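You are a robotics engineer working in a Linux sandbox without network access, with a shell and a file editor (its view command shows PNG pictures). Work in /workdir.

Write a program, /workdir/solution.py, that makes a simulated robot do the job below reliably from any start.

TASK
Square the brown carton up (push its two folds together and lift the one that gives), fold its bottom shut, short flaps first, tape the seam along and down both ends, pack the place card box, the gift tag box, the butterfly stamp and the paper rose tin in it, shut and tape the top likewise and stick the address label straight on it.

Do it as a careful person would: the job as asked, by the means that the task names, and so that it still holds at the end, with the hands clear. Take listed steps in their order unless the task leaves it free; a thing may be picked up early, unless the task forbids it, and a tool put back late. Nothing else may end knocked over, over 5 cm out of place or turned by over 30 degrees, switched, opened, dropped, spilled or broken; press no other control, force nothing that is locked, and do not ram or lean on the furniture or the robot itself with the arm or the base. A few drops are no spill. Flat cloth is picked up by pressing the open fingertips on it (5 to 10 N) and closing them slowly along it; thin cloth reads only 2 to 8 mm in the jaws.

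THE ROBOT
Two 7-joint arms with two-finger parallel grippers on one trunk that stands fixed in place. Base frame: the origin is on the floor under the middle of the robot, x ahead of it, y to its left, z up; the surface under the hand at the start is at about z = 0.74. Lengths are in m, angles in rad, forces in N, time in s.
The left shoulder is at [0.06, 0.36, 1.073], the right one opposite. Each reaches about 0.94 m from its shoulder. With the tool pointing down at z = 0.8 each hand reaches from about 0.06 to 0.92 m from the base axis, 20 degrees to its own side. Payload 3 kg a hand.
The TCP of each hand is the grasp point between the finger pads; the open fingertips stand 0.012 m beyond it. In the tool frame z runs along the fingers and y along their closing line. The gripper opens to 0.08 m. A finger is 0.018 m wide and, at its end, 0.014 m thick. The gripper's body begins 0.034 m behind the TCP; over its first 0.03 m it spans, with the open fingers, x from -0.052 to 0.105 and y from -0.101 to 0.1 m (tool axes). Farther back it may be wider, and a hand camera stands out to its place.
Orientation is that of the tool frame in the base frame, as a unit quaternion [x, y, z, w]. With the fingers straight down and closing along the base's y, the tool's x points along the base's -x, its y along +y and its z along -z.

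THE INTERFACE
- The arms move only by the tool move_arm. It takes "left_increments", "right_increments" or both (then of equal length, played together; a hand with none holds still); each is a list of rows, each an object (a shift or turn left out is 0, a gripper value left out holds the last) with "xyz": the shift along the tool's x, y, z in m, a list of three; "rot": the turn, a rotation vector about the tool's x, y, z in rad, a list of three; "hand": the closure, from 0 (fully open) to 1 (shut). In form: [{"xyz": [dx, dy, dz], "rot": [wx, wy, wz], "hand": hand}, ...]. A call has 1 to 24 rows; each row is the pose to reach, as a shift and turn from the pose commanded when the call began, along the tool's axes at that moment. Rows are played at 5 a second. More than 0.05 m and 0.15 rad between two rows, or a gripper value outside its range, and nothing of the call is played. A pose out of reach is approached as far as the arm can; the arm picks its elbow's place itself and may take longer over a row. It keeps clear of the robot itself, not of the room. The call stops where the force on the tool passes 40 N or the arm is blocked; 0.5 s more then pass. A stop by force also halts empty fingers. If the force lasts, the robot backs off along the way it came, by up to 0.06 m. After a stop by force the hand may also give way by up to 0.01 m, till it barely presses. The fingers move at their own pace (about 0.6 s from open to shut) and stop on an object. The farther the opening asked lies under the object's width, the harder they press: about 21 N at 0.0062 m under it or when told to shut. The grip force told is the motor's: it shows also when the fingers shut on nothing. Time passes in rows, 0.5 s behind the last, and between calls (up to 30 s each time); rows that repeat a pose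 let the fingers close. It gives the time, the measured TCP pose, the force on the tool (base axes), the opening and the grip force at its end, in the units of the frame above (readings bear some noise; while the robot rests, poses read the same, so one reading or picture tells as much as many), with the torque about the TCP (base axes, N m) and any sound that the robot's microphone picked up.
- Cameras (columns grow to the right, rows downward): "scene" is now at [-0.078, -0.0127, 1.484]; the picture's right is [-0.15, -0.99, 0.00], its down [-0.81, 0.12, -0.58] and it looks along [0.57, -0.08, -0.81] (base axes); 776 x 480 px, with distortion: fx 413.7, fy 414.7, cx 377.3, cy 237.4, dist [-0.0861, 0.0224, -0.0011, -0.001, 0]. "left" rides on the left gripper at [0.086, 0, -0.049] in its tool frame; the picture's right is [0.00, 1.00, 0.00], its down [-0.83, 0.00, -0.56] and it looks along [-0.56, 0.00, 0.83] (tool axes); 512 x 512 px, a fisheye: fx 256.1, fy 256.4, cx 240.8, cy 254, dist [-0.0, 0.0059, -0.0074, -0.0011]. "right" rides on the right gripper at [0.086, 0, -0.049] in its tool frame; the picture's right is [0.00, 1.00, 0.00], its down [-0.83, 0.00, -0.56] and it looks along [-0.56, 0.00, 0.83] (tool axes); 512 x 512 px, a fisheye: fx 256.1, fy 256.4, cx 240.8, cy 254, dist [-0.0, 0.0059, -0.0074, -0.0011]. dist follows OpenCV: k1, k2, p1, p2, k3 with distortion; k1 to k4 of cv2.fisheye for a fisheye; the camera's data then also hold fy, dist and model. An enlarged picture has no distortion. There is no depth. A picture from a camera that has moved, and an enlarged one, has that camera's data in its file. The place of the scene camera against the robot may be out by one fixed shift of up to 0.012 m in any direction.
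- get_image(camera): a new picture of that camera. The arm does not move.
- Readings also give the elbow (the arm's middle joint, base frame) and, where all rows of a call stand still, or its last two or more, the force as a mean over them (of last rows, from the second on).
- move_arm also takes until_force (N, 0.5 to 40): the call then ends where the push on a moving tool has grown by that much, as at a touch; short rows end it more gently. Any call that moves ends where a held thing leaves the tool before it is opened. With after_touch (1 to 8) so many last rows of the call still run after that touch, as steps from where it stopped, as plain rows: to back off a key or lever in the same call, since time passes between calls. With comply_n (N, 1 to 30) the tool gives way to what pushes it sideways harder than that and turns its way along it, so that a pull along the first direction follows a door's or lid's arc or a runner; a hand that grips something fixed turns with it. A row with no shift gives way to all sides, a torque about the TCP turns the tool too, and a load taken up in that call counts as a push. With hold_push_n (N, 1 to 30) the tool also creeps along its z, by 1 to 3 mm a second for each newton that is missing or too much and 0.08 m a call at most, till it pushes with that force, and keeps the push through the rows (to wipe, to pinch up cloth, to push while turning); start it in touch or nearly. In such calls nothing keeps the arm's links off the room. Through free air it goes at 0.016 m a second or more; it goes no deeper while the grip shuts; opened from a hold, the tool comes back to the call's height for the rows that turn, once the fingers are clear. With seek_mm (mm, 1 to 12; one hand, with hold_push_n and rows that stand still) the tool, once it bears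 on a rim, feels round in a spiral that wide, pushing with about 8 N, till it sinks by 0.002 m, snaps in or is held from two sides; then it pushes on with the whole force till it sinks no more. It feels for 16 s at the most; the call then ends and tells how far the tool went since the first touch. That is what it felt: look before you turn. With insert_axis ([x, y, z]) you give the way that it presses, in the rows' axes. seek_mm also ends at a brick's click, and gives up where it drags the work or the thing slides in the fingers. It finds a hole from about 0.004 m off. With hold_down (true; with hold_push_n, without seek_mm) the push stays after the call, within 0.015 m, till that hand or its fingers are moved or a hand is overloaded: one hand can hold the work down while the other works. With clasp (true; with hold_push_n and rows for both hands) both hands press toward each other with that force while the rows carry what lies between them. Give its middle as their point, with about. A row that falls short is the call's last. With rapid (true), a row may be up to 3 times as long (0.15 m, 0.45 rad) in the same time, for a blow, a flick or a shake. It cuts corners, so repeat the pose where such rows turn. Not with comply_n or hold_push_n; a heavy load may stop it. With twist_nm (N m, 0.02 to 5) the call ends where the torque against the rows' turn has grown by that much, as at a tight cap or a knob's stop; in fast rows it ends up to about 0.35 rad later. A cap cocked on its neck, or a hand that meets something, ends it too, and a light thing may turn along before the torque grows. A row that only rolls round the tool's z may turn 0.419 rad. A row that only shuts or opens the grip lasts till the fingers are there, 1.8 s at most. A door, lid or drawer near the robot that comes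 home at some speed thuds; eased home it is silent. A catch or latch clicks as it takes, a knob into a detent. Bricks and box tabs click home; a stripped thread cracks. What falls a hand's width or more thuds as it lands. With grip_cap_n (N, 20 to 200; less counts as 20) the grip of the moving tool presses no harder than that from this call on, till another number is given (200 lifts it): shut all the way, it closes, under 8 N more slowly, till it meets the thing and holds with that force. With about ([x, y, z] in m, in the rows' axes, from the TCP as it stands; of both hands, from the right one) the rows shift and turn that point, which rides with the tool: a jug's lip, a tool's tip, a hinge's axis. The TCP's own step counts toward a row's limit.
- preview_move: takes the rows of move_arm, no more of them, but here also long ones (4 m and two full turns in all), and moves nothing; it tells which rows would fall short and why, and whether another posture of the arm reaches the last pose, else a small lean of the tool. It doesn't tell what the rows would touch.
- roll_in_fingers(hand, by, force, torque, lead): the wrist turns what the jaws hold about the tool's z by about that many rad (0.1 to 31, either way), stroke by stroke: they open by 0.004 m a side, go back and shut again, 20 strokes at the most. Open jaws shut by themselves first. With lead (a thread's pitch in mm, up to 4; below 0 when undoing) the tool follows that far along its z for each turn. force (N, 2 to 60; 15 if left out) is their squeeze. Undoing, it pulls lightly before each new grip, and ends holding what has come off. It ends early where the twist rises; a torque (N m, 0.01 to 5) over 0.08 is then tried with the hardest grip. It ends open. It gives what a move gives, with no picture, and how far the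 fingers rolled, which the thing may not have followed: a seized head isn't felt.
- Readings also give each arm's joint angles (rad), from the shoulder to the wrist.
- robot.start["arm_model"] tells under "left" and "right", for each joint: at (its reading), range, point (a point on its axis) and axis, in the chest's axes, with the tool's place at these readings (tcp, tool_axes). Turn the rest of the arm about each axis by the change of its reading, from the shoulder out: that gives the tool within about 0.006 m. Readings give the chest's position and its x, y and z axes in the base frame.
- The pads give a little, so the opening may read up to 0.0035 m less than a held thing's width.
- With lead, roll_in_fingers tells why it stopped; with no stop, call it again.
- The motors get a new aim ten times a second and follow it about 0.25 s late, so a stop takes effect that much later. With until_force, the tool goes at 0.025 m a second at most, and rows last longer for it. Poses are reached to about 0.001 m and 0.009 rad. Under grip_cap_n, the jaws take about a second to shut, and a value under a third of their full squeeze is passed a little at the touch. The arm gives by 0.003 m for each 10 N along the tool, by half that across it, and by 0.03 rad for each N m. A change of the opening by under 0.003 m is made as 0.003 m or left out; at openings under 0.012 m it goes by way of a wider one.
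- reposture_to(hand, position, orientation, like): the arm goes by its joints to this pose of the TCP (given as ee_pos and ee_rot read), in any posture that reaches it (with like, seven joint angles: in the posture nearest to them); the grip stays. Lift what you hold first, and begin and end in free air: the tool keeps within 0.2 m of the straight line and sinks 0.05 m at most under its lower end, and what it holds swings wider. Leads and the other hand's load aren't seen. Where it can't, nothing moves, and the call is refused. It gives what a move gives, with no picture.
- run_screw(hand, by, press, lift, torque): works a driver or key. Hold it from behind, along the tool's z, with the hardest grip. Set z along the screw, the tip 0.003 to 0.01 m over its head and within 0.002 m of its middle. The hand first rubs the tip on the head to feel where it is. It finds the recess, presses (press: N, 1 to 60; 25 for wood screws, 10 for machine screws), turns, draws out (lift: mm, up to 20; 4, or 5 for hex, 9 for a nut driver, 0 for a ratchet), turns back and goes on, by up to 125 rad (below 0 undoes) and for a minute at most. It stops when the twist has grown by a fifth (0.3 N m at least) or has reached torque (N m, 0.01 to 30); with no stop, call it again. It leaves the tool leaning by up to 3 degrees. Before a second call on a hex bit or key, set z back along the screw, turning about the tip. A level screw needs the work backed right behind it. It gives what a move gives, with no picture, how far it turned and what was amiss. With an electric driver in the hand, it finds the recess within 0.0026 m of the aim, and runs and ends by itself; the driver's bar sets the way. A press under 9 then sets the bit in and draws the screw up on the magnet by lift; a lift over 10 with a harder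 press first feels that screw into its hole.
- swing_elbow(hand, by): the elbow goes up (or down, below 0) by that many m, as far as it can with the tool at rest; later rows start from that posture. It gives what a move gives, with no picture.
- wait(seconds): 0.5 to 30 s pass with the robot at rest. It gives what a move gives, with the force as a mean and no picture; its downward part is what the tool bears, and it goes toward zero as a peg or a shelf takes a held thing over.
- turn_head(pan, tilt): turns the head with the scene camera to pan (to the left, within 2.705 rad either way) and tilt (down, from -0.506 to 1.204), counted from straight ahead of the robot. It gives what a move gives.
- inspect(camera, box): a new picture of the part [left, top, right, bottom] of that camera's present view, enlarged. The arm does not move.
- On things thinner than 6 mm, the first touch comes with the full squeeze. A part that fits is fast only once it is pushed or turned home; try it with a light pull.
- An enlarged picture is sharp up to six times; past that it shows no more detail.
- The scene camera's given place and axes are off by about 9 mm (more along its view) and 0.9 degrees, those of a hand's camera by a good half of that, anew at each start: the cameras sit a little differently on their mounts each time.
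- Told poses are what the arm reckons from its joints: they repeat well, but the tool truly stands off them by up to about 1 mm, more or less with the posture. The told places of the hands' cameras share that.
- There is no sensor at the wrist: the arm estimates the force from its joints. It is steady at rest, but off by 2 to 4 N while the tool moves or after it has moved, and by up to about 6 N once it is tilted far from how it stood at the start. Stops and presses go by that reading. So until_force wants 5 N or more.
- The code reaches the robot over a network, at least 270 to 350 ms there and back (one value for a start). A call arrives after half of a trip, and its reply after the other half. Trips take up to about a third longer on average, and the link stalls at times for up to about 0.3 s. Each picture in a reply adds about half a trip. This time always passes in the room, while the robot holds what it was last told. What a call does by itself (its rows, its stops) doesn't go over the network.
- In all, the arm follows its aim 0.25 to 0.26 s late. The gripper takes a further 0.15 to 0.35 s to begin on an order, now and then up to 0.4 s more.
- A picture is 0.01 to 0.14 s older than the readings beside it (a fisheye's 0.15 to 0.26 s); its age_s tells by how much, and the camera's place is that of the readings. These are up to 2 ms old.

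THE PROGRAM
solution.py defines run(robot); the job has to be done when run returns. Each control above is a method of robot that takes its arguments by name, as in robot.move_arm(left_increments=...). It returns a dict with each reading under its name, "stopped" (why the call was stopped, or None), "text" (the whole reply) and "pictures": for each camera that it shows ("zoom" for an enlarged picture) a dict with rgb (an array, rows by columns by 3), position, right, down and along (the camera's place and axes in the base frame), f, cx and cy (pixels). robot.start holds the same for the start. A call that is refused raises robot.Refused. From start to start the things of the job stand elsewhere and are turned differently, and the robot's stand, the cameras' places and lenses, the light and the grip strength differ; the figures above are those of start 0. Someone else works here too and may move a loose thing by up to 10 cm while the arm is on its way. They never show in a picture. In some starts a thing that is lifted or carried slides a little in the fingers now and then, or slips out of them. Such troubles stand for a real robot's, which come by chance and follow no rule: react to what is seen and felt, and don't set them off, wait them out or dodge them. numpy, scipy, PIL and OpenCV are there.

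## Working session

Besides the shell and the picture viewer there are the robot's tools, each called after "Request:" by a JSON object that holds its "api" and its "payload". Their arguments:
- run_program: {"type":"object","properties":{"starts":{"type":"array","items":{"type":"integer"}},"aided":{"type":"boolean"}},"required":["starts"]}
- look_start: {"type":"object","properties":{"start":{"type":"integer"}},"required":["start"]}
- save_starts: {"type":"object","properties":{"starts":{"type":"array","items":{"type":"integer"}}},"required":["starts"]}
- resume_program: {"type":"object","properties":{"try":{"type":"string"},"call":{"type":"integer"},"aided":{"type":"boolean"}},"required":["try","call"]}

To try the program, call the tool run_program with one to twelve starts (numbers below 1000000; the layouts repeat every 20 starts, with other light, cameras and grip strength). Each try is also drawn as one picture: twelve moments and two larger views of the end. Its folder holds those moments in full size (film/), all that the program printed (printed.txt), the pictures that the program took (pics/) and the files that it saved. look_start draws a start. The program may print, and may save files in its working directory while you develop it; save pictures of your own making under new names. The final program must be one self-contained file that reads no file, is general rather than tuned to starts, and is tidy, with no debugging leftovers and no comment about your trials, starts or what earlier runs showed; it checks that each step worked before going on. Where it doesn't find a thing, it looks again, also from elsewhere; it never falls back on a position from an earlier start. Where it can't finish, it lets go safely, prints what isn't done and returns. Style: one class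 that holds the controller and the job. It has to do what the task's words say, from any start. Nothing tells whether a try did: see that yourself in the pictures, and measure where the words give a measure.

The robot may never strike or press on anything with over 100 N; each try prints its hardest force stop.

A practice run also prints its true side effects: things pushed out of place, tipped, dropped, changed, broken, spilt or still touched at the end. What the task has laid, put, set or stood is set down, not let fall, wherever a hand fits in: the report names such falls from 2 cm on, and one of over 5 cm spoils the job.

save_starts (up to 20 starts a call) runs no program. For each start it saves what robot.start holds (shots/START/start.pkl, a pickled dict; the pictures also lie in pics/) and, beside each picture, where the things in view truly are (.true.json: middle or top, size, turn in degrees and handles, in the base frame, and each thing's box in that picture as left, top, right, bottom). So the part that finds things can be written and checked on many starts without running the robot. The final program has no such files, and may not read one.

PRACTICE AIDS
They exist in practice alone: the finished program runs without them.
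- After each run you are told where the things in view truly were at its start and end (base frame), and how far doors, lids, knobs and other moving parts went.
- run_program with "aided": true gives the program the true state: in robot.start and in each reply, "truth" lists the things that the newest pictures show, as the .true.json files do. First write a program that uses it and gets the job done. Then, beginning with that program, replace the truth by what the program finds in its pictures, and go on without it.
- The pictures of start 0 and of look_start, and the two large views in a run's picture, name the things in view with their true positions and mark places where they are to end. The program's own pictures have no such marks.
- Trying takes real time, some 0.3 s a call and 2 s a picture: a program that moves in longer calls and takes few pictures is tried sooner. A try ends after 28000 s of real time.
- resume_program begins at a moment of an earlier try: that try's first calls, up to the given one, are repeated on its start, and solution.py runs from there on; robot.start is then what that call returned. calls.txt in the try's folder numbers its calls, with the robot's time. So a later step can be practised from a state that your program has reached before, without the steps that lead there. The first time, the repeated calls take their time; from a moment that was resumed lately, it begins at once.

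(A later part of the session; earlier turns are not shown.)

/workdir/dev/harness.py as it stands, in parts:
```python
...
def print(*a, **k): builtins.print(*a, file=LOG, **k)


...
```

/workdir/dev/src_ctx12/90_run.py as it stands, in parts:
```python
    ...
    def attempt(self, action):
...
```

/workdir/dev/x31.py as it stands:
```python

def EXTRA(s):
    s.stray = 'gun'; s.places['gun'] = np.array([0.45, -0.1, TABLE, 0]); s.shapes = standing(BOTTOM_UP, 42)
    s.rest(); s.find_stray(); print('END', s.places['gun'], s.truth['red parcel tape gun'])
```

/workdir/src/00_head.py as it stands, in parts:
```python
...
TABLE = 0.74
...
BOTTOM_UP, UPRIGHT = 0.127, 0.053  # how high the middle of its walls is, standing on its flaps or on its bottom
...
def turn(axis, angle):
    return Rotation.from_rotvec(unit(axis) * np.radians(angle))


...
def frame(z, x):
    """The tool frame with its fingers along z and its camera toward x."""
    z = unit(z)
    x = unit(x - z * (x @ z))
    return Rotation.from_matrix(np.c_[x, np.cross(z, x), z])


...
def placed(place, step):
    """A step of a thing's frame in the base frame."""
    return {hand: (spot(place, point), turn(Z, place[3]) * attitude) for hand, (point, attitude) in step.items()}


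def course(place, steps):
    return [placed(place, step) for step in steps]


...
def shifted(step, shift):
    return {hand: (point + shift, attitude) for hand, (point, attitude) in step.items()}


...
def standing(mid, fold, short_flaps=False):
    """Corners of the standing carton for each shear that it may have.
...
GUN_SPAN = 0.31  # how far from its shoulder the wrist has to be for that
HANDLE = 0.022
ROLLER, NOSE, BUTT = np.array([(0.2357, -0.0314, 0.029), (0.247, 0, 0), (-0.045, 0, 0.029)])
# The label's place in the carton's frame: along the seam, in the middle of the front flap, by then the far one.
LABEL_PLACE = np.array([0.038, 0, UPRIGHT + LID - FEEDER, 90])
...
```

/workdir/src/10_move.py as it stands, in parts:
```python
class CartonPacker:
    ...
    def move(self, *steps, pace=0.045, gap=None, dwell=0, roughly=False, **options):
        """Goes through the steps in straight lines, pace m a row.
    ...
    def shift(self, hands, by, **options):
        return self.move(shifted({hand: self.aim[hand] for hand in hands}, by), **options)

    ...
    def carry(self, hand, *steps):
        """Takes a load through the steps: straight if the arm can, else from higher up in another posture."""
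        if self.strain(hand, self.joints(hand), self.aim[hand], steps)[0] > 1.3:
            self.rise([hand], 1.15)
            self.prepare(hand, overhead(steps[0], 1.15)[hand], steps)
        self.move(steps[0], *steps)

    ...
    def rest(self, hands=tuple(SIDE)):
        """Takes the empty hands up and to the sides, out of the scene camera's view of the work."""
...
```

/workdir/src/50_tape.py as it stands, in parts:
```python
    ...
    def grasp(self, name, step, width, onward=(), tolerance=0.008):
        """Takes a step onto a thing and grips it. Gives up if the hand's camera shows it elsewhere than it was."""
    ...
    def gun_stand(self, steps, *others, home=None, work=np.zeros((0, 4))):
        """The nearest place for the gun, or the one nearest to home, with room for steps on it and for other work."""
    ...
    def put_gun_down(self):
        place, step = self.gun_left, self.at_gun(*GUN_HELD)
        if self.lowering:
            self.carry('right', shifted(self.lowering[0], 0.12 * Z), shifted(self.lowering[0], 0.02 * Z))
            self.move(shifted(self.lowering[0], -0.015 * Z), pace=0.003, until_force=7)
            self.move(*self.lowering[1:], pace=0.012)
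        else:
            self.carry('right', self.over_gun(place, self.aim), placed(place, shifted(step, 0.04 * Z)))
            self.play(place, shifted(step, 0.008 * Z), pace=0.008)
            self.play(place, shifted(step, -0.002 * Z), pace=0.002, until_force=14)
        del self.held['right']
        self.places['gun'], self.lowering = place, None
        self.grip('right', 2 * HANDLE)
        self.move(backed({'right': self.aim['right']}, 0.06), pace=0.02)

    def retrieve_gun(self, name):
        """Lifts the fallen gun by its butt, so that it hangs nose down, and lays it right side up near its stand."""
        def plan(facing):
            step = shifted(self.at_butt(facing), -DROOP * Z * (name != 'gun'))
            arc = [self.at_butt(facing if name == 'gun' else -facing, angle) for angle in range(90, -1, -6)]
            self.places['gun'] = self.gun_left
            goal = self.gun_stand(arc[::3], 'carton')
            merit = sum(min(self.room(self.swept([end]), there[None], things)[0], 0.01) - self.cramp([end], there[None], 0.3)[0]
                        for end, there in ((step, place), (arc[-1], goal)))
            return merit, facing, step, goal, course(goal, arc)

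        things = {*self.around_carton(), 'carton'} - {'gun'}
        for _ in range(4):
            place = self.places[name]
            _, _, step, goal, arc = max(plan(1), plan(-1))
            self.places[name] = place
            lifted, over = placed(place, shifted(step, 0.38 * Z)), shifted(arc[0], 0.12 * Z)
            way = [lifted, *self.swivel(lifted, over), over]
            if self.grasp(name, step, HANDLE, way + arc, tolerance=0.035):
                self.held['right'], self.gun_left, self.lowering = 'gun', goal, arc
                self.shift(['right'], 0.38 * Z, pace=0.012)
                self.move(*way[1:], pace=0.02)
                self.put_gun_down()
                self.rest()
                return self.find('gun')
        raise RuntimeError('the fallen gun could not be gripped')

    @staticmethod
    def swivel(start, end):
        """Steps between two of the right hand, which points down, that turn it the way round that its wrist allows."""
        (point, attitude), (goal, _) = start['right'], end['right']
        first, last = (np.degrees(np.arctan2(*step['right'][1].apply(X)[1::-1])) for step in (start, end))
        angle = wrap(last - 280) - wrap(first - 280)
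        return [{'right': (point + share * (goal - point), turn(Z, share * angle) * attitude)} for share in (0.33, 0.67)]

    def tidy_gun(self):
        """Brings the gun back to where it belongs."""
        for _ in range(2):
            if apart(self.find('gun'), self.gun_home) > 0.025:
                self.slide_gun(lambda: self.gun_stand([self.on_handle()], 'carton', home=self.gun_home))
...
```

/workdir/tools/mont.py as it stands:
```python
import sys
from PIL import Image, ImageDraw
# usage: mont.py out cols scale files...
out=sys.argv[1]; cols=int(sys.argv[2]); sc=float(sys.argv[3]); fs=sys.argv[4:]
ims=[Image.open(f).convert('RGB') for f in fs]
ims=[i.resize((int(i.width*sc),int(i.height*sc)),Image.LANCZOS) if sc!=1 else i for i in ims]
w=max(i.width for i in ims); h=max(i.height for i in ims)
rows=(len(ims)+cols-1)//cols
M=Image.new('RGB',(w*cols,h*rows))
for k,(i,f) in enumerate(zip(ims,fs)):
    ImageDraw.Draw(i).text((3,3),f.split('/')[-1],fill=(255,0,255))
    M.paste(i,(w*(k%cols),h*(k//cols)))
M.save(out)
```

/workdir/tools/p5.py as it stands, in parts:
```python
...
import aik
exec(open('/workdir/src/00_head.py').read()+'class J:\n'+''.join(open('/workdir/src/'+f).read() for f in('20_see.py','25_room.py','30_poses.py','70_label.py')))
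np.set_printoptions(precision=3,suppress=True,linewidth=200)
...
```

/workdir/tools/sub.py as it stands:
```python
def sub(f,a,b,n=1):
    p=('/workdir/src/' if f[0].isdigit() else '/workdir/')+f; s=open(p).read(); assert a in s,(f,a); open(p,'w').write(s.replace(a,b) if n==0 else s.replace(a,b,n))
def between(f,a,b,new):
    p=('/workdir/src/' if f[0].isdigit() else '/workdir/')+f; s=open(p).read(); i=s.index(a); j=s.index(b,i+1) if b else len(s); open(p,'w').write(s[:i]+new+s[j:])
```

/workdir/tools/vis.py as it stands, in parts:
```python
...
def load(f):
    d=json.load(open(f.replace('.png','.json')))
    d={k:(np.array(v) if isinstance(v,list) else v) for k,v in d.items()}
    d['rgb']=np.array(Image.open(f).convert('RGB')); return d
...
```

```bash
cd /workdir; cp -r src dev/src_ctx13; cat > /tmp/e.py <<'EOF'
exec(open('/workdir/tools/sub.py').read())
between('30_poses.py','''    @staticmethod
    def at_butt(''','''    @staticmethod
    def at_goods(''','''    @staticmethod
    def at_butt(facing, angle=0):
        """The right hand on the butt of a gun that is raised about its nose, the camera toward that (1) or away (-1)."""
        lean = np.interp(angle, (0, 40), (0 if facing > 0 else -18, HANG))
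        return {'right': (NOSE + turn(Y, angle).apply(BUTT - NOSE), turn(Y, -lean) * frame(-Z, facing * X))}

    @staticmethod
    def hanging(facing, lean):
        """The right hand high over the gun's place, the gun hanging from it by its butt."""
        return {'right': (BUTT + (0.1, 0, 0.36), turn(Y, -lean) * frame(-Z, facing * X))}

''')
sub('00_head.py','''HANDLE = 0.022
''','''HANDLE = 0.022
HANG = 40  # how far from plumb the pads' friction holds a gun that hangs by its butt
''')
sub('50_tape.py','''            self.carry('right', shifted(self.lowering[0], 0.12 * Z), shifted(self.lowering[0], 0.02 * Z))
            self.move(shifted(self.lowering[0], -0.015 * Z), pace=0.003, until_force=7)
            self.move(*self.lowering[1:], pace=0.012)
''','''            self.carry('right', *self.lowering[:2])
            self.move(*self.lowering[2:], pace=0.012)
''')
sub('50_tape.py','''            arc = [self.at_butt(facing if name == 'gun' else -facing, angle) for angle in range(90, -1, -6)]
            self.places['gun'] = self.gun_left
            goal = self.gun_stand(arc[::3], 'carton')
''','''            laid = facing if name == 'gun' else -facing
            arc = [self.at_butt(laid, angle) for angle in range(80, -1, -8)]
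            self.places['gun'] = self.gun_left
            goal = self.gun_stand(arc[::2], 'carton')
''')
sub('50_tape.py','''            return merit, facing, step, goal, course(goal, arc)
''','''            return merit, facing, step, goal, course(goal, [self.hanging(laid, 0), shifted(arc[0], 0.03 * Z), *arc])
''')
sub('50_tape.py','''            _, _, step, goal, arc = max(plan(1), plan(-1))
            self.places[name] = place
            lifted, over = placed(place, shifted(step, 0.38 * Z)), shifted(arc[0], 0.12 * Z)
            way = [lifted, *self.swivel(lifted, over), over]
            if self.grasp(name, step, HANDLE, way + arc, tolerance=0.035):
                self.held['right'], self.gun_left, self.lowering = 'gun', goal, arc
                self.shift(['right'], 0.38 * Z, pace=0.012)
                self.move(*way[1:], pace=0.02)
''','''            _, facing, step, goal, lowering = max(plan(1), plan(-1))
            self.places[name] = place
            lifted, plumb = course(place, [self.hanging(facing, HANG), self.hanging(facing, 0)])
            way = [lifted, plumb, *self.swivel(plumb, lowering[0])]
            if self.grasp(name, step, HANDLE, way + lowering, tolerance=0.035):
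                self.held['right'], self.gun_left, self.lowering = 'gun', goal, lowering
                self.move(lifted, pace=0.012)
                self.move(*way[1:], pace=0.02)
''')
EOF
python3 /tmp/e.py && python3 tools/build.py 4 4 -r 081_start42 -x dev/x31.py -v S,retrieve_gun,put_gun_down,carry,P,Q
```

```text
resume 081_start42 call 87
```

Request:
{"api": "resume_program", "payload": {"try": "081_start42", "call": 123, "aided": true}}

```text
start 42: the program ran to its end; ended at 327 s after 13 calls; force stops 0; side effects: none; picture: runs/088_start42/film.png
truly, at the start (base frame, m): brown carton middle [0.574, 0.091, 0.742], turned -74.0 degrees; place card box middle [0.564, 0.462, 0.762], turned -24.0 degrees; brown carton inside top [0.531, 0.079, 0.818], turned -74.0 degrees; gift tag box middle [0.651, 0.426, 0.76], turned -24.0 degrees; butterfly stamp middle [0.511, 0.341, 0.759], turned -19.0 degrees; paper rose tin middle [0.597, 0.303, 0.762], turned -24.0 degrees; address label middle [0.543, -0.468, 0.815], turned -89.0 degrees; brown carton back bottom flap middle [0.53, -0.078, 0.751], turned to 0.0 degrees (shut 90.0, open 0.0); brown carton back wall middle [0.616, -0.053, 0.751], turned to 178.0 degrees (shut 90.0, open 0.0); brown carton front bottom flap middle [0.489, 0.066, 0.742], turned to 0.0 degrees (shut 90.0, open 0.0); brown carton left bottom flap middle [0.483, 0.101, 0.748], turned to 0.0 degrees (shut 90.0, open 0.0); brown carton left wall middle [0.565, 0.125, 0.748], turned to 2.0 degrees (shut 90.0, open 0.0); brown carton back top flap middle [0.701, -0.029, 0.751], turned to 0.0 degrees (shut 90.0, open 0.0); order board middle [0.582, 0.386, 0.743], turned -24.0 degrees; red parcel tape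 gun middle [0.572, -0.292, 0.769], turned -2.0 degrees; brown carton front top flap middle [0.66, 0.115, 0.742], turned to 0.0 degrees (shut 90.0, open 0.0)
truly, at the end (base frame, m): brown carton middle [0.451, 0.112, 0.866], turned -105.0 degrees; place card box middle [0.564, 0.462, 0.762], turned -24.0 degrees; brown carton inside top [0.525, 0.092, 0.911], turned -105.0 degrees; gift tag box middle [0.651, 0.426, 0.76], turned -24.0 degrees; butterfly stamp middle [0.511, 0.341, 0.759], turned -19.0 degrees; paper rose tin middle [0.597, 0.303, 0.762], turned -24.0 degrees; address label middle [0.543, -0.468, 0.815], turned -89.0 degrees; red parcel tape gun middle [0.392, -0.102, 0.767], turned 2.0 degrees; brown carton right top flap middle [0.494, -0.018, 0.782], turned to 1.4 degrees (shut 90.0, open 0.0); brown carton right wall middle [0.494, -0.019, 0.866], turned to 87.4 degrees (shut 90.0, open 0.0); brown carton front top flap middle [0.451, 0.112, 0.778], turned to 0.5 degrees (shut 90.0, open 0.0); brown carton right bottom flap middle [0.505, 0.017, 0.913], turned to 90.0 degrees (shut 90.0, open 0.0); brown carton left bottom flap middle [0.542, 0.16, 0.912], turned to 91.4 degrees (shut 90.0, open 0.0); brown carton left wall middle [0.554, 0.196, 0.866], turned to 87.4 degrees (shut 90.0, open 0.0); brown carton front bottom flap middle [0.48, 0.104, 0.94], turned to 53.3 degrees (shut 90.0, open 0.0); order board middle [0.582, 0.386, 0.743], turned -24.0 degrees
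truly, parts that move: brown carton back bottom flap turns from 90 (shut) to 0 (open) degrees: 0 at the start, 0 to 53.3 on the way, 53.3 at the end; brown carton back wall turns from 90 (shut) to 0 (open) degrees: 178 at the start, 92.6 to 178 on the way, 92.6 at the end; brown carton front bottom flap turns from 90 (shut) to 0 (open) degrees: 0 at the start, 0 to 53.3 on the way, 53.3 at the end; brown carton left bottom flap turns from 90 (shut) to 0 (open) degrees: 0 at the start, 0 to 91.4 on the way, 91.4 at the end; brown carton left wall turns from 90 (shut) to 0 (open) degrees: 2 at the start, 2 to 87.4 on the way, 87.4 at the end; brown carton back top flap turns from 90 (shut) to 0 (open) degrees: 0 at the start, 0 to 0 on the way, 0 at the end; brown carton front top flap turns from 90 (shut) to 0 (open) degrees: 0 at the start, 0 to 0.5 on the way, 0.5 at the end; brown carton left top flap turns from 90 (shut) to 0 (open) degrees: 0 at the start, 0 to 0 on the way, 0 at the end
```

```bash
cd /workdir; tail -20 runs/088_start42/log.txt | cut -c1-230
```

```text
  #91 see upturned gun True score 0.94 moved [-0.6 -0.3  0.1] err upturn -175.6 224.1 3.4
  #92 STRAIN retrieve_gun right 9.00 -> 0.97 (best 0.94) [-0.9  1.3  2.1  2.6 -1.   1.6 -1.4]
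  #94 see upturned gun True score 0.67 moved [-2.5 -5.3 -0.2] err upturn 3.9 -0.3 -0.9
  #97 see upturned gun True score 0.55 moved [-11.3  -0.3   0.2] err upturn -7.4 -0.6 -0.6
  #99 INHAND gun [114.  16.  65.  21.   0.  63.] tilt 174 gap 0.0000 find_stray
  #99 STOP stopped in row 6 (right hand): the held thing left the tool; the commanded pose is now the measured one ['EXTRA', 'find_stray', 'retrieve_gun', 'move']
  #99 retrieve_gun:1269 r[-0.7 -0.8  0.3] 0.000   [-0.8  1.1  1.4  2.8 -1.7  1.1 -1.2]
FAILED at call 99 RuntimeError('the gun slipped out of the right hand') ['EXTRA:1709', 'find_stray:633', 'retrieve_gun:1269', 'move:332', 'check_loads:349']
left [0.6  0.4  1.08] [ 0.7 -0.3  3.4] [-1.59  0.56  1.7   2.05 -0.6   1.24  0.35]
right [ 0.271 -0.088  0.819] [-0.7 -0.8  0.3] [-0.84  1.13  1.42  2.79 -1.66  1.15 -1.21]
```

```bash
cd /workdir; cat runs/088_start42/calls.txt | tail -8 | cut -c1-250; ls runs/088_start42/film runs/088_start42/pics; grep -n "INHAND" dev/harness.py | cut -c1-400; tail -22 runs/087_start42/log.txt | head -12 | cut -c1-200
```

```text
129 317.2 s move_arm
130 317.5 s get_image
131 318.9 s move_arm
132 321.5 s move_arm
133 321.8 s get_image
134 324.1 s move_arm
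135 326.3 s move_arm
136 326.6 s get_image
runs/088_start42/film:
00_302s.png
01_302s.png
02_306s.png
03_306s.png
04_306s.png
05_324s.png
06_324s.png
07_327s.png
08_327s.png
09_327s.png
10_327s.png
11_327s.png

runs/088_start42/pics:
159_scene.json
159_scene.png
160_zoom.json
160_zoom.png
163_right.json
163_right.png
166_right.json
166_right.png
170_scene.json
170_scene.png
41:                    print('  #%d INHAND' % Dev.calls, n, np.round(rel), 'tilt', t['tilt'], 'gap %.4f' % self.gap(h), traceback.extract_stack()[-4].name); Dev.rel[h] = (n, rel)
  #91 see upturned gun True score 0.94 moved [-0.6 -0.3  0.1] err upturn -175.6 224.1 3.4
  #92 STRAIN retrieve_gun right 9.00 -> 1.35 (best 1.33) [-1.   1.2  2.1  2.6 -0.9  1.5 -1.5]
  #94 see upturned gun True score 0.63 moved [-2.8 -5.3  0. ] err upturn 3.6 -0.3 -0.6
  #97 see upturned gun True score 0.54 moved [22.2  0.6  1.1] err upturn 25.8 0.4 0.5
  #99 INHAND gun [93. 17. 97. 26. -0. 33.] tilt 136 gap 0.0220 retrieve_gun
  #99 retrieve_gun:1262 r[ 0.5  0.7 -4.3] 0.022   [-1.   1.2  2.2  2.7 -0.9  1.5 -1.4]
  #100 retrieve_gun:1262 r[-0.5 -0.1 -5. ] 0.022   [-1.   1.2  2.3  2.5 -0.7  1.7 -1.5]
  #101 INHAND gun [ 67.  18. 118.  17.   0.  39.] tilt 129 gap 0.0220 find_stray
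  #101 retrieve_gun:1263 r[-2.6 -0.6 -3. ] 0.022   [-0.9  0.7  1.5  1.5 -0.6  1.6 -0. ]
  #102 INHAND gun [ 50.  17. 127.  11.  -1.  41.] tilt 130 gap 0.0220 find_stray
  #102 retrieve_gun:1263 r[-0.6  0.1 -3.9] 0.022   [-0.2  1.   0.9  0.4 -0.6  2.1  0.2]
FAILED at call 102 RuntimeError('the right hand fell short of its pose') ['EXTRA:1702', 'find_stray:632', 'retrieve_gun:1263', 'move:338']
```

View /workdir/runs/088_start42/film.png

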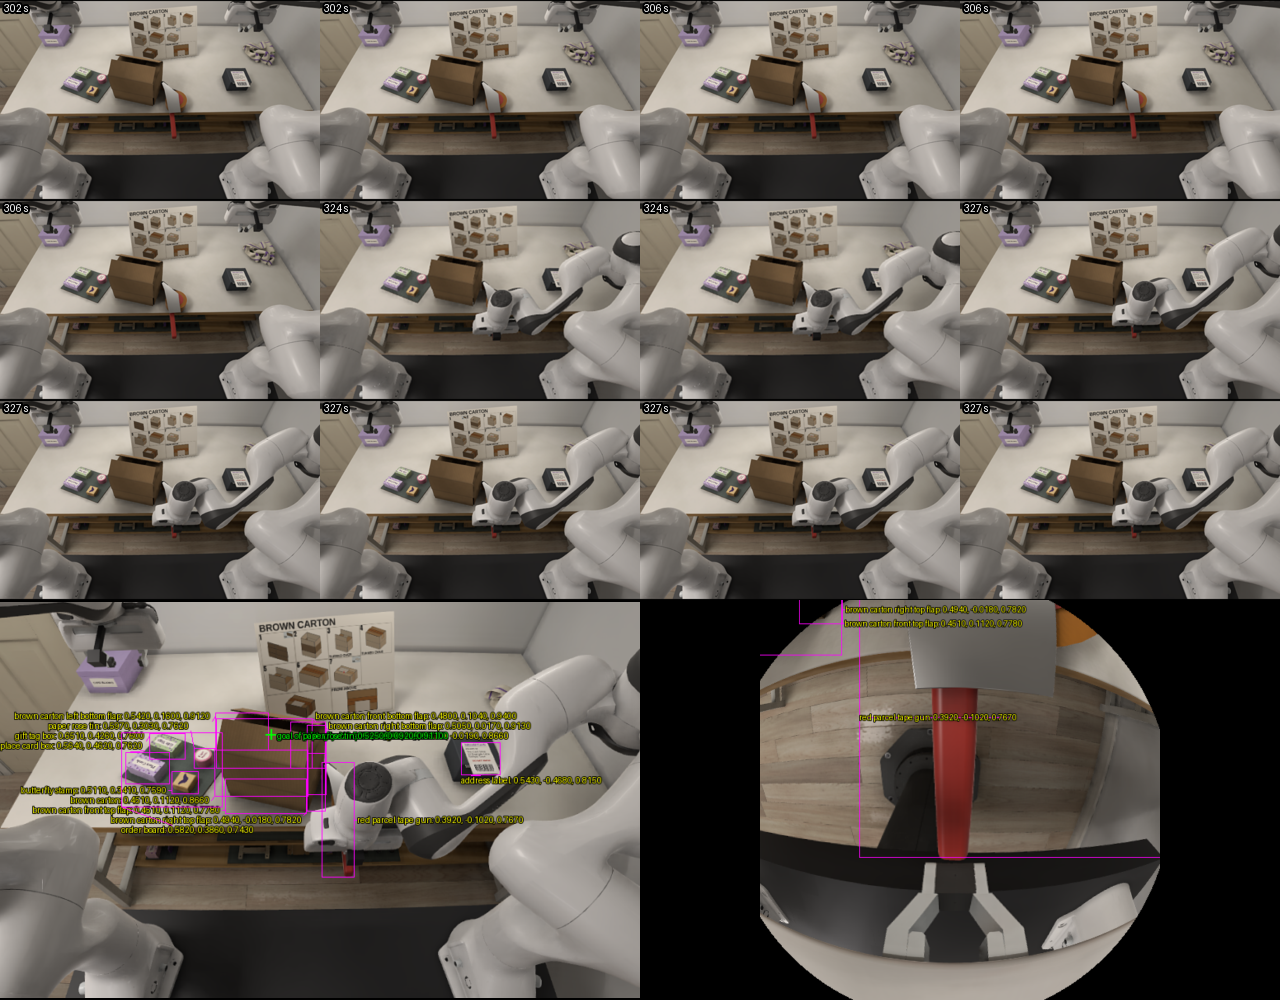

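```bash
cd /workdir; cat > dev/x31.py <<'EOF'

def EXTRA(s):
    s.stray = 'gun'; s.places['gun'] = np.array([0.45, -0.1, TABLE, 0]); s.shapes = standing(BOTTOM_UP, 42)
    s.rest(); print(s.attempt(lambda: None)); print('END', s.places['gun'], s.truth['red parcel tape gun'])
EOF
python3 tools/build.py 4 4 -r 081_start42 -x dev/x31.py -v S,retrieve_gun,put_gun_down,carry,P,Q; sed -n 28,45p dev/harness.py | cut -c1-260
```

```text
resume 081_start42 call 87
        Dev.calls += 1
        before = {h: (list(self.state[h + '_joint angles']), self.aim[h][0].copy(), self.aim[h][1].as_quat()) for h in SIDE}; t0 = self.state['time_s']
        r = super().call(control, **k)
        self.note(control, k, before, t0, r)
        for t in r.get('truth') or []:
            self.truth[t['name']] = t
        for h, n in self.held.items():
            m = {'gun': 'red parcel tape gun', 'label': 'address label'}.get(n, n)
            if n != 'label' and any(t['name'] == m for t in r.get('truth') or []) and control != 'get_image' and control != 'inspect':
                t = self.truth[m]; p, R = self.pose(h)
                rel = np.r_[R.inv().apply(np.array(t['centre']) - p), R.inv().apply(np.array(t['handles'][0]) - p) if n == 'gun' else []] * 1e3
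                old = Dev.rel.get(h)
                if old is None or old[0] != n or np.abs(rel - old[1]).max() > 2.5:
                    print('  #%d INHAND' % Dev.calls, n, np.round(rel), 'tilt', t['tilt'], 'gap %.4f' % self.gap(h), traceback.extract_stack()[-4].name); Dev.rel[h] = (n, rel)
        for h in SIDE:
            if h not in self.held: Dev.rel.pop(h, None)
        if 'right_elbow' in r and r['right_elbow'][1] < (self.wall or -0.72) + 0.04 and r['right_elbow'][1] < Dev.elbow - 0.005:
            Dev.elbow = r['right_elbow'][1]; print('  #%d ELBOW' % Dev.calls, np.round(r['right_elbow'], 3), [f.name + ':%d' % f.lineno for f in traceback.extract_stack()[-6:-2]])
```

Request:
{"api": "resume_program", "payload": {"try": "081_start42", "call": 123, "aided": true}}

```text
start 42: the program ran to its end; ended at 359 s after 22 calls; force stops 0; side effects: none; picture: runs/089_start42/film.png
truly, at the start (base frame, m): brown carton middle [0.574, 0.091, 0.742], turned -74.0 degrees; place card box middle [0.564, 0.462, 0.762], turned -24.0 degrees; brown carton inside top [0.531, 0.079, 0.818], turned -74.0 degrees; gift tag box middle [0.651, 0.426, 0.76], turned -24.0 degrees; butterfly stamp middle [0.511, 0.341, 0.759], turned -19.0 degrees; paper rose tin middle [0.597, 0.303, 0.762], turned -24.0 degrees; address label middle [0.543, -0.468, 0.815], turned -89.0 degrees; brown carton back bottom flap middle [0.53, -0.078, 0.751], turned to 0.0 degrees (shut 90.0, open 0.0); brown carton back wall middle [0.616, -0.053, 0.751], turned to 178.0 degrees (shut 90.0, open 0.0); brown carton front bottom flap middle [0.489, 0.066, 0.742], turned to 0.0 degrees (shut 90.0, open 0.0); brown carton left bottom flap middle [0.483, 0.101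, 0.748], turned to 0.0 degrees (shut 90.0, open 0.0); brown carton left wall middle [0.565, 0.125, 0.748], turned to 2.0 degrees (shut 90.0, open 0.0); brown carton back top flap middle [0.701, -0.029, 0.751], turned to 0.0 degrees (shut 90.0, open 0.0); order board middle [0.582, 0.386, 0.743], turned -24.0 degrees; red parcel tape gun middle [0.572, -0.292, 0.769], turned -2.0 degrees; brown carton front top flap middle [0.66, 0.115, 0.742], turned to 0.0 degrees (shut 90.0, open 0.0)
truly, at the end (base frame, m): brown carton middle [0.452, 0.115, 0.866], turned -104.0 degrees; place card box middle [0.564, 0.462, 0.762], turned -24.0 degrees; brown carton inside top [0.527, 0.097, 0.911], turned -104.0 degrees; gift tag box middle [0.651, 0.426, 0.76], turned -24.0 degrees; butterfly stamp middle [0.511, 0.341, 0.759], turned -19.0 degrees; paper rose tin middle [0.597, 0.303, 0.762], turned -24.0 degrees; address label middle [0.543, -0.468, 0.815], turned -89.0 degrees; brown carton left bottom flap middle [0.542, 0.166, 0.912], turned to 91.4 degrees (shut 90.0, open 0.0); brown carton left wall middle [0.553, 0.203, 0.866], turned to 87.4 degrees (shut 90.0, open 0.0); label feeder middle [0.569, -0.468, 0.777], turned -89.0 degrees; red parcel tape gun middle [0.576, -0.29, 0.769], turned -3.0 degrees; order board middle [0.582, 0.386, 0.743], turned -24.0 degrees; brown carton front bottom flap middle [0.482, 0.108, 0.94], turned to 53.2 degrees (shut 90.0, open 0.0); brown carton back bottom flap middle [0.57, 0.08, 0.94], turned to 53.2 degrees (shut 90.0, open 0.0); brown carton left top flap middle [0.553, 0.203, 0.782], turned to 0.0 degrees (shut 90.0, open 0.0); brown carton back wall middle [0.6, 0.072, 0.866], turned to 92.6 degrees (shut 90.0, open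 0.0)
truly, parts that move: brown carton back bottom flap turns from 90 (shut) to 0 (open) degrees: 0 at the start, 0 to 53.3 on the way, 53.2 at the end; brown carton back wall turns from 90 (shut) to 0 (open) degrees: 178 at the start, 92.6 to 178 on the way, 92.6 at the end; brown carton front bottom flap turns from 90 (shut) to 0 (open) degrees: 0 at the start, 0 to 53.3 on the way, 53.2 at the end; brown carton left bottom flap turns from 90 (shut) to 0 (open) degrees: 0 at the start, 0 to 91.4 on the way, 91.4 at the end; brown carton left wall turns from 90 (shut) to 0 (open) degrees: 2 at the start, 2 to 87.4 on the way, 87.4 at the end; brown carton back top flap turns from 90 (shut) to 0 (open) degrees: 0 at the start, 0 to 0 on the way, 0 at the end; brown carton front top flap turns from 90 (shut) to 0 (open) degrees: 0 at the start, 0 to 0.5 on the way, 0.5 at the end; brown carton left top flap turns from 90 (shut) to 0 (open) degrees: 0 at the start, 0 to 0 on the way, 0 at the end
```

```bash
cd /workdir; tail -34 runs/089_start42/log.txt | cut -c1-200
```

```text
  #91 see upturned gun True score 0.94 moved [-0.6 -0.3  0.1] err upturn -175.6 224.1 3.4
  #92 STRAIN retrieve_gun right 9.00 -> 0.96 (best 0.94) [-0.9  1.3  2.1  2.6 -1.   1.6 -1.4]
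  #94 see upturned gun True score 0.66 moved [-2.8 -5.3  0.3] err upturn 3.6 -0.3 -0.3
  #97 see upturned gun True score 0.53 moved [20.   1.3 -0.6] err upturn 23.6 1.0 -0.9
  #99 INHAND gun [ 34.  17. 133.   6.   0.  43.] tilt 135 gap 0.0220 find_stray
  #99 retrieve_gun:1269 r[-0.8 -0.7 -5.2] 0.022   [-1.1  1.1  2.1  2.8 -1.4  1.4 -1.3]
  #100 INHAND gun [ 14.  17. 136.   0.  -0.  44.] tilt 139 gap 0.0220 find_stray
  #100 retrieve_gun:1269 r[-0.2  0.3 -4.7] 0.022   [-1.1  1.1  2.4  2.6 -1.4  1.6 -1.4]
  #101 retrieve_gun:1270 r[-0.4  1.2 -3.4] 0.022   [-1.5  0.9  2.1  2.3 -0.7  1.5 -0.1]
  #102 INHAND gun [ 19.  17. 136.   2.  -1.  44.] tilt 62 gap 0.0220 put_gun_down
  #102 carry:440 r[-1.2 -0.6 -3.8] 0.022   [-1.2  0.4  1.3  2.1 -1.2  0.4  1. ]
  #103 INHAND gun [-32.  17. 134. -15.  -0.  42.] tilt 41 gap 0.0220 retrieve_gun
  #103 put_gun_down:1238 r[-3.2 -0.6  4. ] 0.022   [-1.9  0.3  1.8  2.6 -2.   0.3  1.8]
  #104 INHAND gun [-134.   17.  -47.  -44.   -0.  -20.] tilt 2 gap 0.0220 retrieve_gun
  #104 put_gun_down:1238 r[-1.3  0.5  1.5] 0.022   [-1.   0.7  1.   2.5 -0.9  0.8  0.8]
  #105 put_gun_down:1245 r[0.1 0.4 1.7] 0.044   [-1.   0.7  1.   2.5 -0.9  0.8  0.8]
  #106 put_gun_down:1246 r[ 0.3 -0.2  0.2] 0.044   [-1.2  0.7  1.2  2.5 -0.7  0.9  0.7]
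  #109 see gun True score 0.84 moved [ 0.3  4.7 -0.1] err gun -1.8 3.5 0.3
True
END [ 0.479 -0.299  0.74  -2.728] {'name': 'red parcel tape gun', 'centre': [0.576, -0.29, 0.769], 'size': [0.307, 0.125, 0.058], 'yaw': -3.0, 'tilt': 0, 'foot_top_z': [0.74, 0.798], 'handles': [[0.48
```

```bash
cd /workdir; grep -n -i "slip\|trouble\|FAIL" runs/079_start30/log.txt | head -8 | cut -c1-200; ls runs/079_start30 | tr '\n' ' '; grep -n "state_\|saved\|stage" runs/079_start30/log.txt | head -20 | cut -c1-150; sed -n 1,27p dev/harness.py | cut -c1-220; sed -n 46,140p dev/harness.py | cut -c1-240
```

```text
9:TROUBLE at call 111 t 270 ['<lambda>:1171', 'tape_half:1164', 'stroke:1132', 'take_gun:1084', 'move:303', 'check_loads:320']
10:TROUBLE left [0.448 0.275 0.936] [ 0.8 -0.9  8.3] [-1.68  1.21  1.64  2.6  -0.92  1.06 -1.09]
11:TROUBLE right [ 0.368 -0.075  1.103] [-1.2  2.6 -0.2] [-1.18  1.36  1.88  2.43 -0.42  1.18 -2.08]
12:Trouble: the gun slipped out of the right hand.
16:TROUBLE at call 127 t 300 ['find_stray:543', 'find:533']
17:TROUBLE left [0.6  0.4  1.08] [-0.5  0.1  0.3] [-1.58  0.57  1.7   2.04 -0.6   1.25  0.36]
18:TROUBLE right [ 0.6  -0.4   1.08] [-0.2  1.8  1.7] [-1.58  0.56  1.7   2.04 -0.6   1.25  0.35]
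19:Trouble: the gun is not to be seen.
calls.txt film film.png log.txt look_find_stray_119.pkl look_find_stray_133.pkl look_taped_93.pkl pics printed.txt solution.py state_1.pkl state_2.pkl state_3.pkl state_4.pkl 

# ======================= practice harness =======================
import pickle, base64, traceback, sys
np.set_printoptions(precision=3, suppress=True, linewidth=200)
import builtins
LOG = open('log.txt', 'w', buffering=1)
def print(*a, **k): builtins.print(*a, file=LOG, **k)


class Dev(CartonPacker):
    calls = 0
    elbow = 0
    last = None
    truth = {}
    rel = {}

    def prepare(self, hand, pose, steps):
        self.leeways = []; n = Dev.calls; super().prepare(hand, pose, steps)
        now = np.array([self.state[hand + '_joint angles']]); a = self.leeways[0]; fr = [f.name for f in traceback.extract_stack() if f.name not in ('hover', 'approach', 'prepare', 'grasp', 'grasp_gun')][-1]
        b = self.strain(hand, now, self.aim[hand], [{hand: pose}, *steps])[0] if Dev.calls > n else a
        if b > 1.0 and fr != 'take_gun' or 'P' in VERBOSE and Dev.calls > n: print('  #%d STRAIN' % Dev.calls, fr, hand, '%.2f -> %.2f (best %.2f)' % (a, b, min(self.leeways[:2])), now[0].round(1))

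    def strain(self, *a):
        r = super().strain(*a); self.leeways.append(r.min(initial=9)); return r

    def call(self, control, **k):
        if control == 'preview_move' and 'every row' not in r['text']: print('  #%d PREVIEW' % Dev.calls, list(k), [f.name for f in traceback.extract_stack()[-6:-3]], r['text'][22:160].replace('\n', ' '))
        if r.get('stopped') and 'set_down' not in [f.name for f in traceback.extract_stack()]: print('  #%d STOP' % Dev.calls, r['stopped'][:120], [f.name for f in traceback.extract_stack()[-5:-1]])
        if VERBOSE and control in ('move_arm', 'reposture_to'):
            fr = [f for f in traceback.extract_stack() if f.name not in ('call', 'move', 'play', 'shift', 'grip', 'rise', 'press', 'repose', 'hover', 'rest', 'roll', 'fold')][-1]
            if fr.name in VERBOSE and not (self.last == (fr.lineno, tuple(np.round(self.force('right') / 3))) and fr.name == 'stroke') and not any(f.name in ('rest', 'hover') for f in traceback.extract_stack()):
                print('  #%d %s:%d' % (Dev.calls, fr.name, fr.lineno), *[h[0] + str(np.round(self.force(h), 1)) + ' %.3f' % self.gap(h) for h in SIDE if h + '_increments' in k or k.get('hand') == h], self.folds() if 'F' in VERBOSE else '', 
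            self.last = (fr.lineno, tuple(np.round(self.force('right') / 3)))
        return r

    jlog = []

    def note(self, control, k, before, t0, r):
        if control in ('move_arm', 'reposture_to', 'preview_move', 'swing_elbow'):
            Dev.jlog.append(dict(n=Dev.calls, control=control, k=k, before=before, dt=self.state['time_s'] - t0, stopped=r.get('stopped'), text=r.get('text', '')[:300] if control == 'preview_move' else '',
                                 after={h: (list(self.state[h + '_joint angles']), *[np.array(self.state[h + e]) for e in ('_ee_pos', '_ee_rot', '_elbow', '_force')]) for h in SIDE},
                                 stack=[f.name for f in traceback.extract_stack()[-10:-2]]))

    def repose(self, hand, pose, like):
        before = {h: (list(self.state[h + '_joint angles']), self.aim[h][0].copy(), self.aim[h][1].as_quat()) for h in SIDE}; t0 = self.state['time_s']
        Dev.calls += 1; rp = self.robot; me = self
        class Spy:
            Refused = rp.Refused
            def reposture_to(s, **k):
                try: return rp.reposture_to(**k)
                except rp.Refused as e: me.why = str(e); raise
        self.robot = Spy()
        try: ok = super().repose(hand, pose, like)
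        finally: self.robot = rp
        self.note('reposture_to', dict(hand=hand, like=list(like), ok=ok), before, t0, {})
        fr = [f.name for f in traceback.extract_stack()]
        if not ok: print('  #%d repose' % Dev.calls, hand, fr[-4:-2], np.round(like, 1), self.why[:110])
        return ok

    def folds(self):
        return ' '.join(sorted(''.join(w[0] for w in n.split()[2:]) + '%d' % t['now'] for n, t in self.truth.items() if n.startswith('brown carton') and 'now' in t and abs(t['now']) >= 1 and 'left wall' not in n and 'back wall' not in n))

    def gun(self):
        t = self.truth['red parcel tape gun']; p, R = self.pose('right'); h = np.array(t['handles'][0]); d = R.inv().apply(np.array(t['centre']) - h)
        beta = np.degrees(np.arctan2(d[2], d[0])); q = turn(Y, beta).apply(R.inv().apply(p - h))
        return 'gun beta %.1f side %.1f a %.1f b %.1f c %.1f' % (beta, d[1] * 1e3, q[0] * 1e3, q[1] * 1e3, -q[2] * 1e3)

    def true_place(self, n):
        m = {'flat carton': 'brown carton', 'carton': 'brown carton', 'gun': 'red parcel tape gun', 'upturned gun': 'red parcel tape gun', 'label': 'address label', 'laid label': 'address label', 'feeder': 'address label', 'board': 'order b
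        if m not in self.truth: return None
        t = self.truth[m]; c = np.array(t['centre']); y = t['yaw']
        if 'gun' in n: c = np.array(t['handles'][0])
        if n in ('flat carton', 'label', 'laid label', 'feeder', 'leaflet', 'carton') or 'box' in n: y += 90
        if n == 'leaflet': c = c - heading(y) * 0.0965
        if n == 'carton' and 'brown carton back wall' in self.truth:
            c = (c + self.truth['brown carton back wall']['centre']) / 2
        return np.r_[c, y]

    def err(self, n):
        t = self.true_place(n)
        if t is None: return ''
        e = self.places[n] - t
        return '%s %.1f %.1f %.1f' % (n[:6], e[0] * 1e3, e[1] * 1e3, 0 if 'tin' in n else wrap(e[3], 90 if 'stamp' in n or n == 'carton' else 180))

    def fit(self, *a, **k):
        r = super().fit(*a, **k); self.scores = getattr(self, 'scores', []) + [r[1]]; return r

    def see(self, name, picture, *a, **k):
        old = self.places[name]; self.scores = []; ok = super().see(name, picture, *a, **k)
        if 'S' in VERBOSE or name == 'laid label' or (not ok and name != 'label'): print('  #%d see' % Dev.calls, name, ok, 'score %.2f' % max(self.scores), 'moved', np.round((self.places[name] - old)[[0, 1, 3]] * (1e3, 1e3, 1), 1), 'err', 
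        elif apart(self.places[name], old) > 0.025 and 'survey' not in [f.name for f in traceback.extract_stack()]: print('  #%d MOVED' % Dev.calls, name, np.round((self.places[name] - old)[[0, 1, 3]] * (1e3, 1e3, 1), 1), 'err', self.err(na
        return ok

    def taped(self, top):
        ok = super().taped(top); print('  #%d taped' % Dev.calls, ok, self.err('carton')); return ok

    def recover(self, trouble):
        print('TROUBLE at call', Dev.calls, 't %.0f' % self.state['time_s'], [f.name + ':%d' % f.lineno for f in traceback.extract_tb(trouble.__traceback__)[1:]])
        for h in SIDE: print('TROUBLE', h, self.pose(h)[0], self.force(h), np.round(self.state[h + '_joint angles'], 2))
        self.look('scene'); Dev.calls += 0
        return super().recover(trouble)

    def look(self, camera, near=None):
        p = super().look(camera, near)
        if traceback.extract_stack()[-2].name in ('peel_label', 'find_stray', 'lay_label'):
            pickle.dump((p, dict(self.places), dict(self.truth), self.pose('right'), self.pose('left')), open('look_%s_%d.pkl' % (traceback.extract_stack()[-2].name, Dev.calls), 'wb'))
        return p

    def dump(self, tag):
        pickle.dump(({k: v for k, v in self.__dict__.items() if k not in ('robot', 'state', 'aim')}, Dev.calls, self.truth), open('state_%s.pkl' % tag, 'wb'))


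def run(robot):
    if 'arm_model' not in robot.start: robot.start['arm_model'] = pickle.loads(base64.b64decode(SAVED))[0]['arms']
    s = Dev(robot)
    if SAVED:
        d, Dev.calls, Dev.truth = pickle.loads(base64.b64decode(SAVED)); s.wall = -0.8; s.__dict__.update(d)
    try:
        for k, (what, *actions) in list(enumerate(s.steps()))[FIRST:LAST]:
            if not all(s.attempt(a) for a in actions): raise RuntimeError('gave up: ' + what)
            if s.scene is not None: s.scene = {**s.scene, 'rgb': np.broadcast_to(np.uint8(0), s.scene['rgb'].shape)}
```

```bash
cd /workdir; sed -n 108,121p runs/079_start30/calls.txt | tr '\n' ';'; python3 - <<'EOF'
import pickle
d=pickle.load(open('/workdir/runs/079_start30/state_4.pkl','rb')); print(d[0]['places']['carton'], d[0].keys())
EOF
sed -i 's/np.array(\[0.45, -0.1, TABLE, 0\])/np.array([0.37, -0.075, TABLE, 0]); s.wall = -0.8/' dev/x31.py; python3 tools/build.py 4 4 -r 079_start30 -x dev/x31.py -v S,retrieve_gun,put_gun_down,carry,P,Q
```

```text
108 261.6 s get_image;109 263.9 s move_arm;110 266.0 s move_arm;111 269.9 s move_arm;112 270.2 s get_image;113 272.3 s move_arm;114 274.6 s move_arm;115 278.0 s move_arm;116 281.3 s reposture_to;117 286.4 s reposture_to;118 287.4 s move_arm;119 287.8 s get_image;120 289.6 s inspect;121 291.4 s move_arm;[  0.43    0.205   0.74  -15.   ] dict_keys(['places', 'whites', 'mounts', 'shapes', 'held', 'stray', 'scene', 'gun_home', 'gun_left', 'gun_fell', 'last', 'scores'])
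resume 079_start30 call 91
```

Request:
{"api": "resume_program", "payload": {"try": "079_start30", "call": 118, "aided": true}}

```text
start 30: the program ran to its end; ended at 590 s after 113 calls; force stops 0; side effects: oc gun is still touched; picture: runs/090_start30/film.png
truly, at the start (base frame, m): brown carton middle [0.439, 0.207, 0.742], turned -79.0 degrees; place card box middle [0.639, 0.53, 0.762], turned -140.0 degrees; brown carton inside top [0.395, 0.198, 0.818], turned -79.0 degrees; gift tag box middle [0.569, 0.467, 0.76], turned -140.0 degrees; butterfly stamp middle [0.554, 0.631, 0.759], turned -135.0 degrees; paper rose tin middle [0.482, 0.57, 0.762], turned -140.0 degrees; address label middle [0.406, -0.306, 0.815], turned -82.0 degrees; brown carton back wall middle [0.468, 0.06, 0.751], turned to 178.0 degrees (shut 90.0, open 0.0); brown carton back top flap middle [0.555, 0.077, 0.751], turned to -0.0 degrees (shut 90.0, open 0.0); brown carton back bottom flap middle [0.381, 0.042, 0.751], turned to 0.0 degrees (shut 90.0, open 0.0); carton leaflet middle [0.705, 0.156, 0.873], turned -89.0 degrees; red parcel tape gun middle [0.414, -0.124, 0.769], turned -12.0 degrees; brown carton front top flap middle [0.526, 0.224, 0.742], turned to 0.0 degrees (shut 90.0, open 0.0); brown carton left wall middle [0.432, 0.241, 0.748], turned to 2.0 degrees (shut 90.0, open 0.0); brown carton front bottom flap middle [0.352, 0.189, 0.742], turned to 0.0 degrees (shut 90.0, open 0.0); brown carton left top flap middle [0.515, 0.258, 0.748], turned to 0.0 degrees (shut 90.0, open 0.0)
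truly, at the end (base frame, m): brown carton middle [0.357, 0.229, 0.866], turned -105.0 degrees; place card box middle [0.639, 0.53, 0.762], turned -140.0 degrees; brown carton inside top [0.431, 0.21, 0.911], turned -105.0 degrees; gift tag box middle [0.569, 0.467, 0.76], turned -140.0 degrees; butterfly stamp middle [0.554, 0.631, 0.759], turned -135.0 degrees; paper rose tin middle [0.482, 0.57, 0.762], turned -140.0 degrees; address label middle [0.406, -0.306, 0.815], turned -82.0 degrees; brown carton left bottom flap middle [0.448, 0.278, 0.913], turned to 91.0 degrees (shut 90.0, open 0.0); brown carton left wall middle [0.459, 0.315, 0.866], turned to 87.4 degrees (shut 90.0, open 0.0); brown carton back bottom flap middle [0.474, 0.192, 0.94], turned to 53.3 degrees (shut 90.0, open 0.0); brown carton front bottom flap middle [0.387, 0.222, 0.94], turned to 53.3 degrees (shut 90.0, open 0.0); brown carton back wall middle [0.504, 0.184, 0.866], turned to 92.6 degrees (shut 90.0, open 0.0); brown carton left top flap middle [0.459, 0.315, 0.782], turned to 0.0 degrees (shut 90.0, open 0.0); label feeder middle [0.432, -0.302, 0.777], turned -82.0 degrees; brown carton right bottom flap middle [0.413, 0.135, 0.914], turned to 89.2 degrees (shut 90.0, open 0.0); order board middle [0.563, 0.547, 0.743], turned -140.0 degrees
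truly, parts that move: brown carton back wall turns from 90 (shut) to 0 (open) degrees: 178 at the start, 45.6 to 178 on the way, 92.6 at the end; brown carton back top flap turns from 90 (shut) to 0 (open) degrees: -0 at the start, -0.2 to 1.3 on the way, 0.7 at the end; brown carton back bottom flap turns from 90 (shut) to 0 (open) degrees: 0 at the start, 0 to 90.3 on the way, 53.3 at the end; brown carton front top flap turns from 90 (shut) to 0 (open) degrees: 0 at the start, -0.3 to 0.8 on the way, 0.8 at the end; brown carton left wall turns from 90 (shut) to 0 (open) degrees: 2 at the start, 2 to 134.4 on the way, 87.4 at the end; brown carton front bottom flap turns from 90 (shut) to 0 (open) degrees: 0 at the start, 0 to 90.3 on the way, 53.3 at the end; brown carton left top flap turns from 90 (shut) to 0 (open) degrees: 0 at the start, 0 to 0 on the way, 0 at the end; brown carton left bottom flap turns from 90 (shut) to 0 (open) degrees: 0 at the start, 0 to 170.3 on the way, 91 at the end
```

```bash
cd /workdir; tail -34 runs/090_start30/log.txt | cut -c1-200
```

```text
  #139 see gun False score 0.41 moved [0. 0. 0.] err gun 1.9 11.9 -5.4
  #143 see gun True score 0.47 moved [ 0.6 -1.3  0. ] err gun 2.5 9.6 -5.4
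  #144 STRAIN retrieve_gun right 4.19 -> 6.54 (best 2.75) [ 0.1 -1.4  1.1  2.6  1.1  1.7 -1.3]
  #146 see gun False score 0.40 moved [0. 0. 0.] err gun 2.5 10.6 -5.4
  #150 see gun True score 0.47 moved [0. 0. 0.] err gun 2.5 9.6 -5.4
  #151 STRAIN retrieve_gun right 4.19 -> 4.68 (best 2.75) [ 0.1 -1.4  1.1  2.6  1.1  1.7 -1.3]
  #153 see gun False score 0.31 moved [0. 0. 0.] err gun 2.5 10.6 -4.4
  #157 see gun True score 0.48 moved [ 0.   1.3 -0.4] err gun 2.5 10.9 -4.8
  #158 STRAIN retrieve_gun right 4.20 -> 6.03 (best 2.80) [ 0.1 -1.4  1.1  2.6  1.1  1.7 -1.3]
  #160 see gun False score 0.39 moved [0. 0. 0.] err gun 2.5 11.9 -4.8
  #164 see gun True score 0.46 moved [ 0.9 -0.9  0.1] err gun 2.4 9.9 -4.7
TROUBLE at call 164 t 486 ['find_stray:633', 'retrieve_gun:1274']
TROUBLE left [0.6  0.4  1.08] [0.2 0.4 0.9] [-1.58  0.56  1.7   2.04 -0.59  1.24  0.35]
TROUBLE right [ 0.6   -0.401  1.08 ] [1.5 0.3 0.9] [-1.58  0.56  1.7   2.04 -0.59  1.24  0.35]
Trouble: the fallen gun could not be gripped.
  #171 see gun True score 0.47 moved [ 1.6 -0.9 -0.5] err gun 2.1 10.5 -4.8
  #172 STRAIN retrieve_gun right 4.21 -> 5.49 (best 2.79) [ 0.1 -1.4  1.1  2.6  1.1  1.7 -1.3]
  #174 see gun False score 0.43 moved [0. 0. 0.] err gun 2.1 10.5 -4.8
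  #178 see gun True score 0.45 moved [ 0.  -0.6  0.2] err gun 2.1 9.9 -4.6
  #179 STRAIN retrieve_gun right 4.20 -> 4.22 (best 2.77) [ 0.1 -1.4  1.1  2.6  1.1  1.7 -1.3]
  #181 see gun False score 0.31 moved [0. 0. 0.] err gun 2.1 10.9 -4.6
  #185 see gun True score 0.46 moved [-0.3 -0.1  0. ] err gun 1.8 9.8 -4.6
  #186 STRAIN retrieve_gun right 4.19 -> 5.26 (best 2.77) [ 0.1 -1.4  1.1  2.6  1.1  1.7 -1.3]
  #188 see gun False score 0.31 moved [0. 0. 0.] err gun 1.8 10.8 -4.6
  #192 see gun True score 0.46 moved [ 0.6 -0.6 -0.1] err gun 2.4 9.2 -4.7
  #193 STRAIN retrieve_gun right 4.19 -> 4.14 (best 2.76) [ 0.1 -1.4  1.1  2.6  1.1  1.7 -1.3]
  #195 see gun False score 0.30 moved [0. 0. 0.] err gun 2.4 10.2 -4.7
  #199 see gun True score 0.46 moved [-0.   0.  -0.1] err gun 2.4 9.2 -4.9
TROUBLE at call 199 t 583 ['find_stray:633', 'retrieve_gun:1274']
TROUBLE left [0.6  0.4  1.08] [-1.6 -0.5  1.3] [-1.58  0.55  1.7   2.04 -0.58  1.24  0.35]
TROUBLE right [ 0.6  -0.4   1.08] [-3.8  0.7  0.4] [-1.59  0.57  1.7   2.05 -0.6   1.24  0.35]
Trouble: the fallen gun could not be gripped.
False
END [  0.113   0.181   0.74  -71.868] {'name': 'red parcel tape gun', 'centre': [0.159, 0.096, 0.775], 'size': [0.307, 0.125, 0.058], 'yaw': -67.0, 'tilt': 34, 'foot_top_z': [0.681, 0.869], 'handles':
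```

```bash
cd /workdir; head -12 runs/090_start30/log.txt | cut -c1-200; ls runs/090_start30/pics | head -8; python3 tools/mont.py /tmp/m.png 3 0.55 $(ls runs/090_start30/pics/*scene.png | head -1) $(ls runs/090_start30/pics/*right.png | head -2)
```

```text
  #95 see gun False score 0.45 moved [0. 0. 0.] err gun -205.9 306.2 -60.0
  #98 see gun True score 0.51 moved [0. 0. 0.] err gun -205.9 306.2 -60.0
  #99 STRAIN retrieve_gun right 4.23 -> 8.08 (best 2.85) [ 0.1 -1.4  1.1  2.6  1.1  1.7 -1.3]
  #101 see gun False score 0.31 moved [0. 0. 0.] err gun 3.1 13.3 -5.0
  #105 see gun True score 0.47 moved [-0.6 -1.3  0.1] err gun 2.5 12.0 -4.9
  #106 STRAIN retrieve_gun right 4.21 -> 7.20 (best 2.82) [ 0.1 -1.4  1.1  2.6  1.1  1.7 -1.3]
  #108 see gun False score 0.25 moved [0. 0. 0.] err gun 2.5 12.0 -5.9
  #112 see gun True score 0.48 moved [-0.6 -0.9  0.3] err gun 1.9 11.1 -5.5
  #113 STRAIN retrieve_gun right 4.20 -> 6.38 (best 2.80) [ 0.1 -1.4  1.1  2.6  1.1  1.7 -1.3]
  #115 see gun False score 0.43 moved [0. 0. 0.] err gun 1.9 11.1 -5.5
  #119 see gun True score 0.47 moved [ 0.6 -0.3  0.1] err gun 2.5 11.7 -5.4
  #120 STRAIN retrieve_gun right 4.20 -> 5.06 (best 2.78) [ 0.1 -1.4  1.1  2.6  1.1  1.7 -1.3]
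153_scene.json
153_scene.png
154_zoom.json
154_zoom.png
157_scene.json
157_scene.png
160_right.json
160_right.png
```

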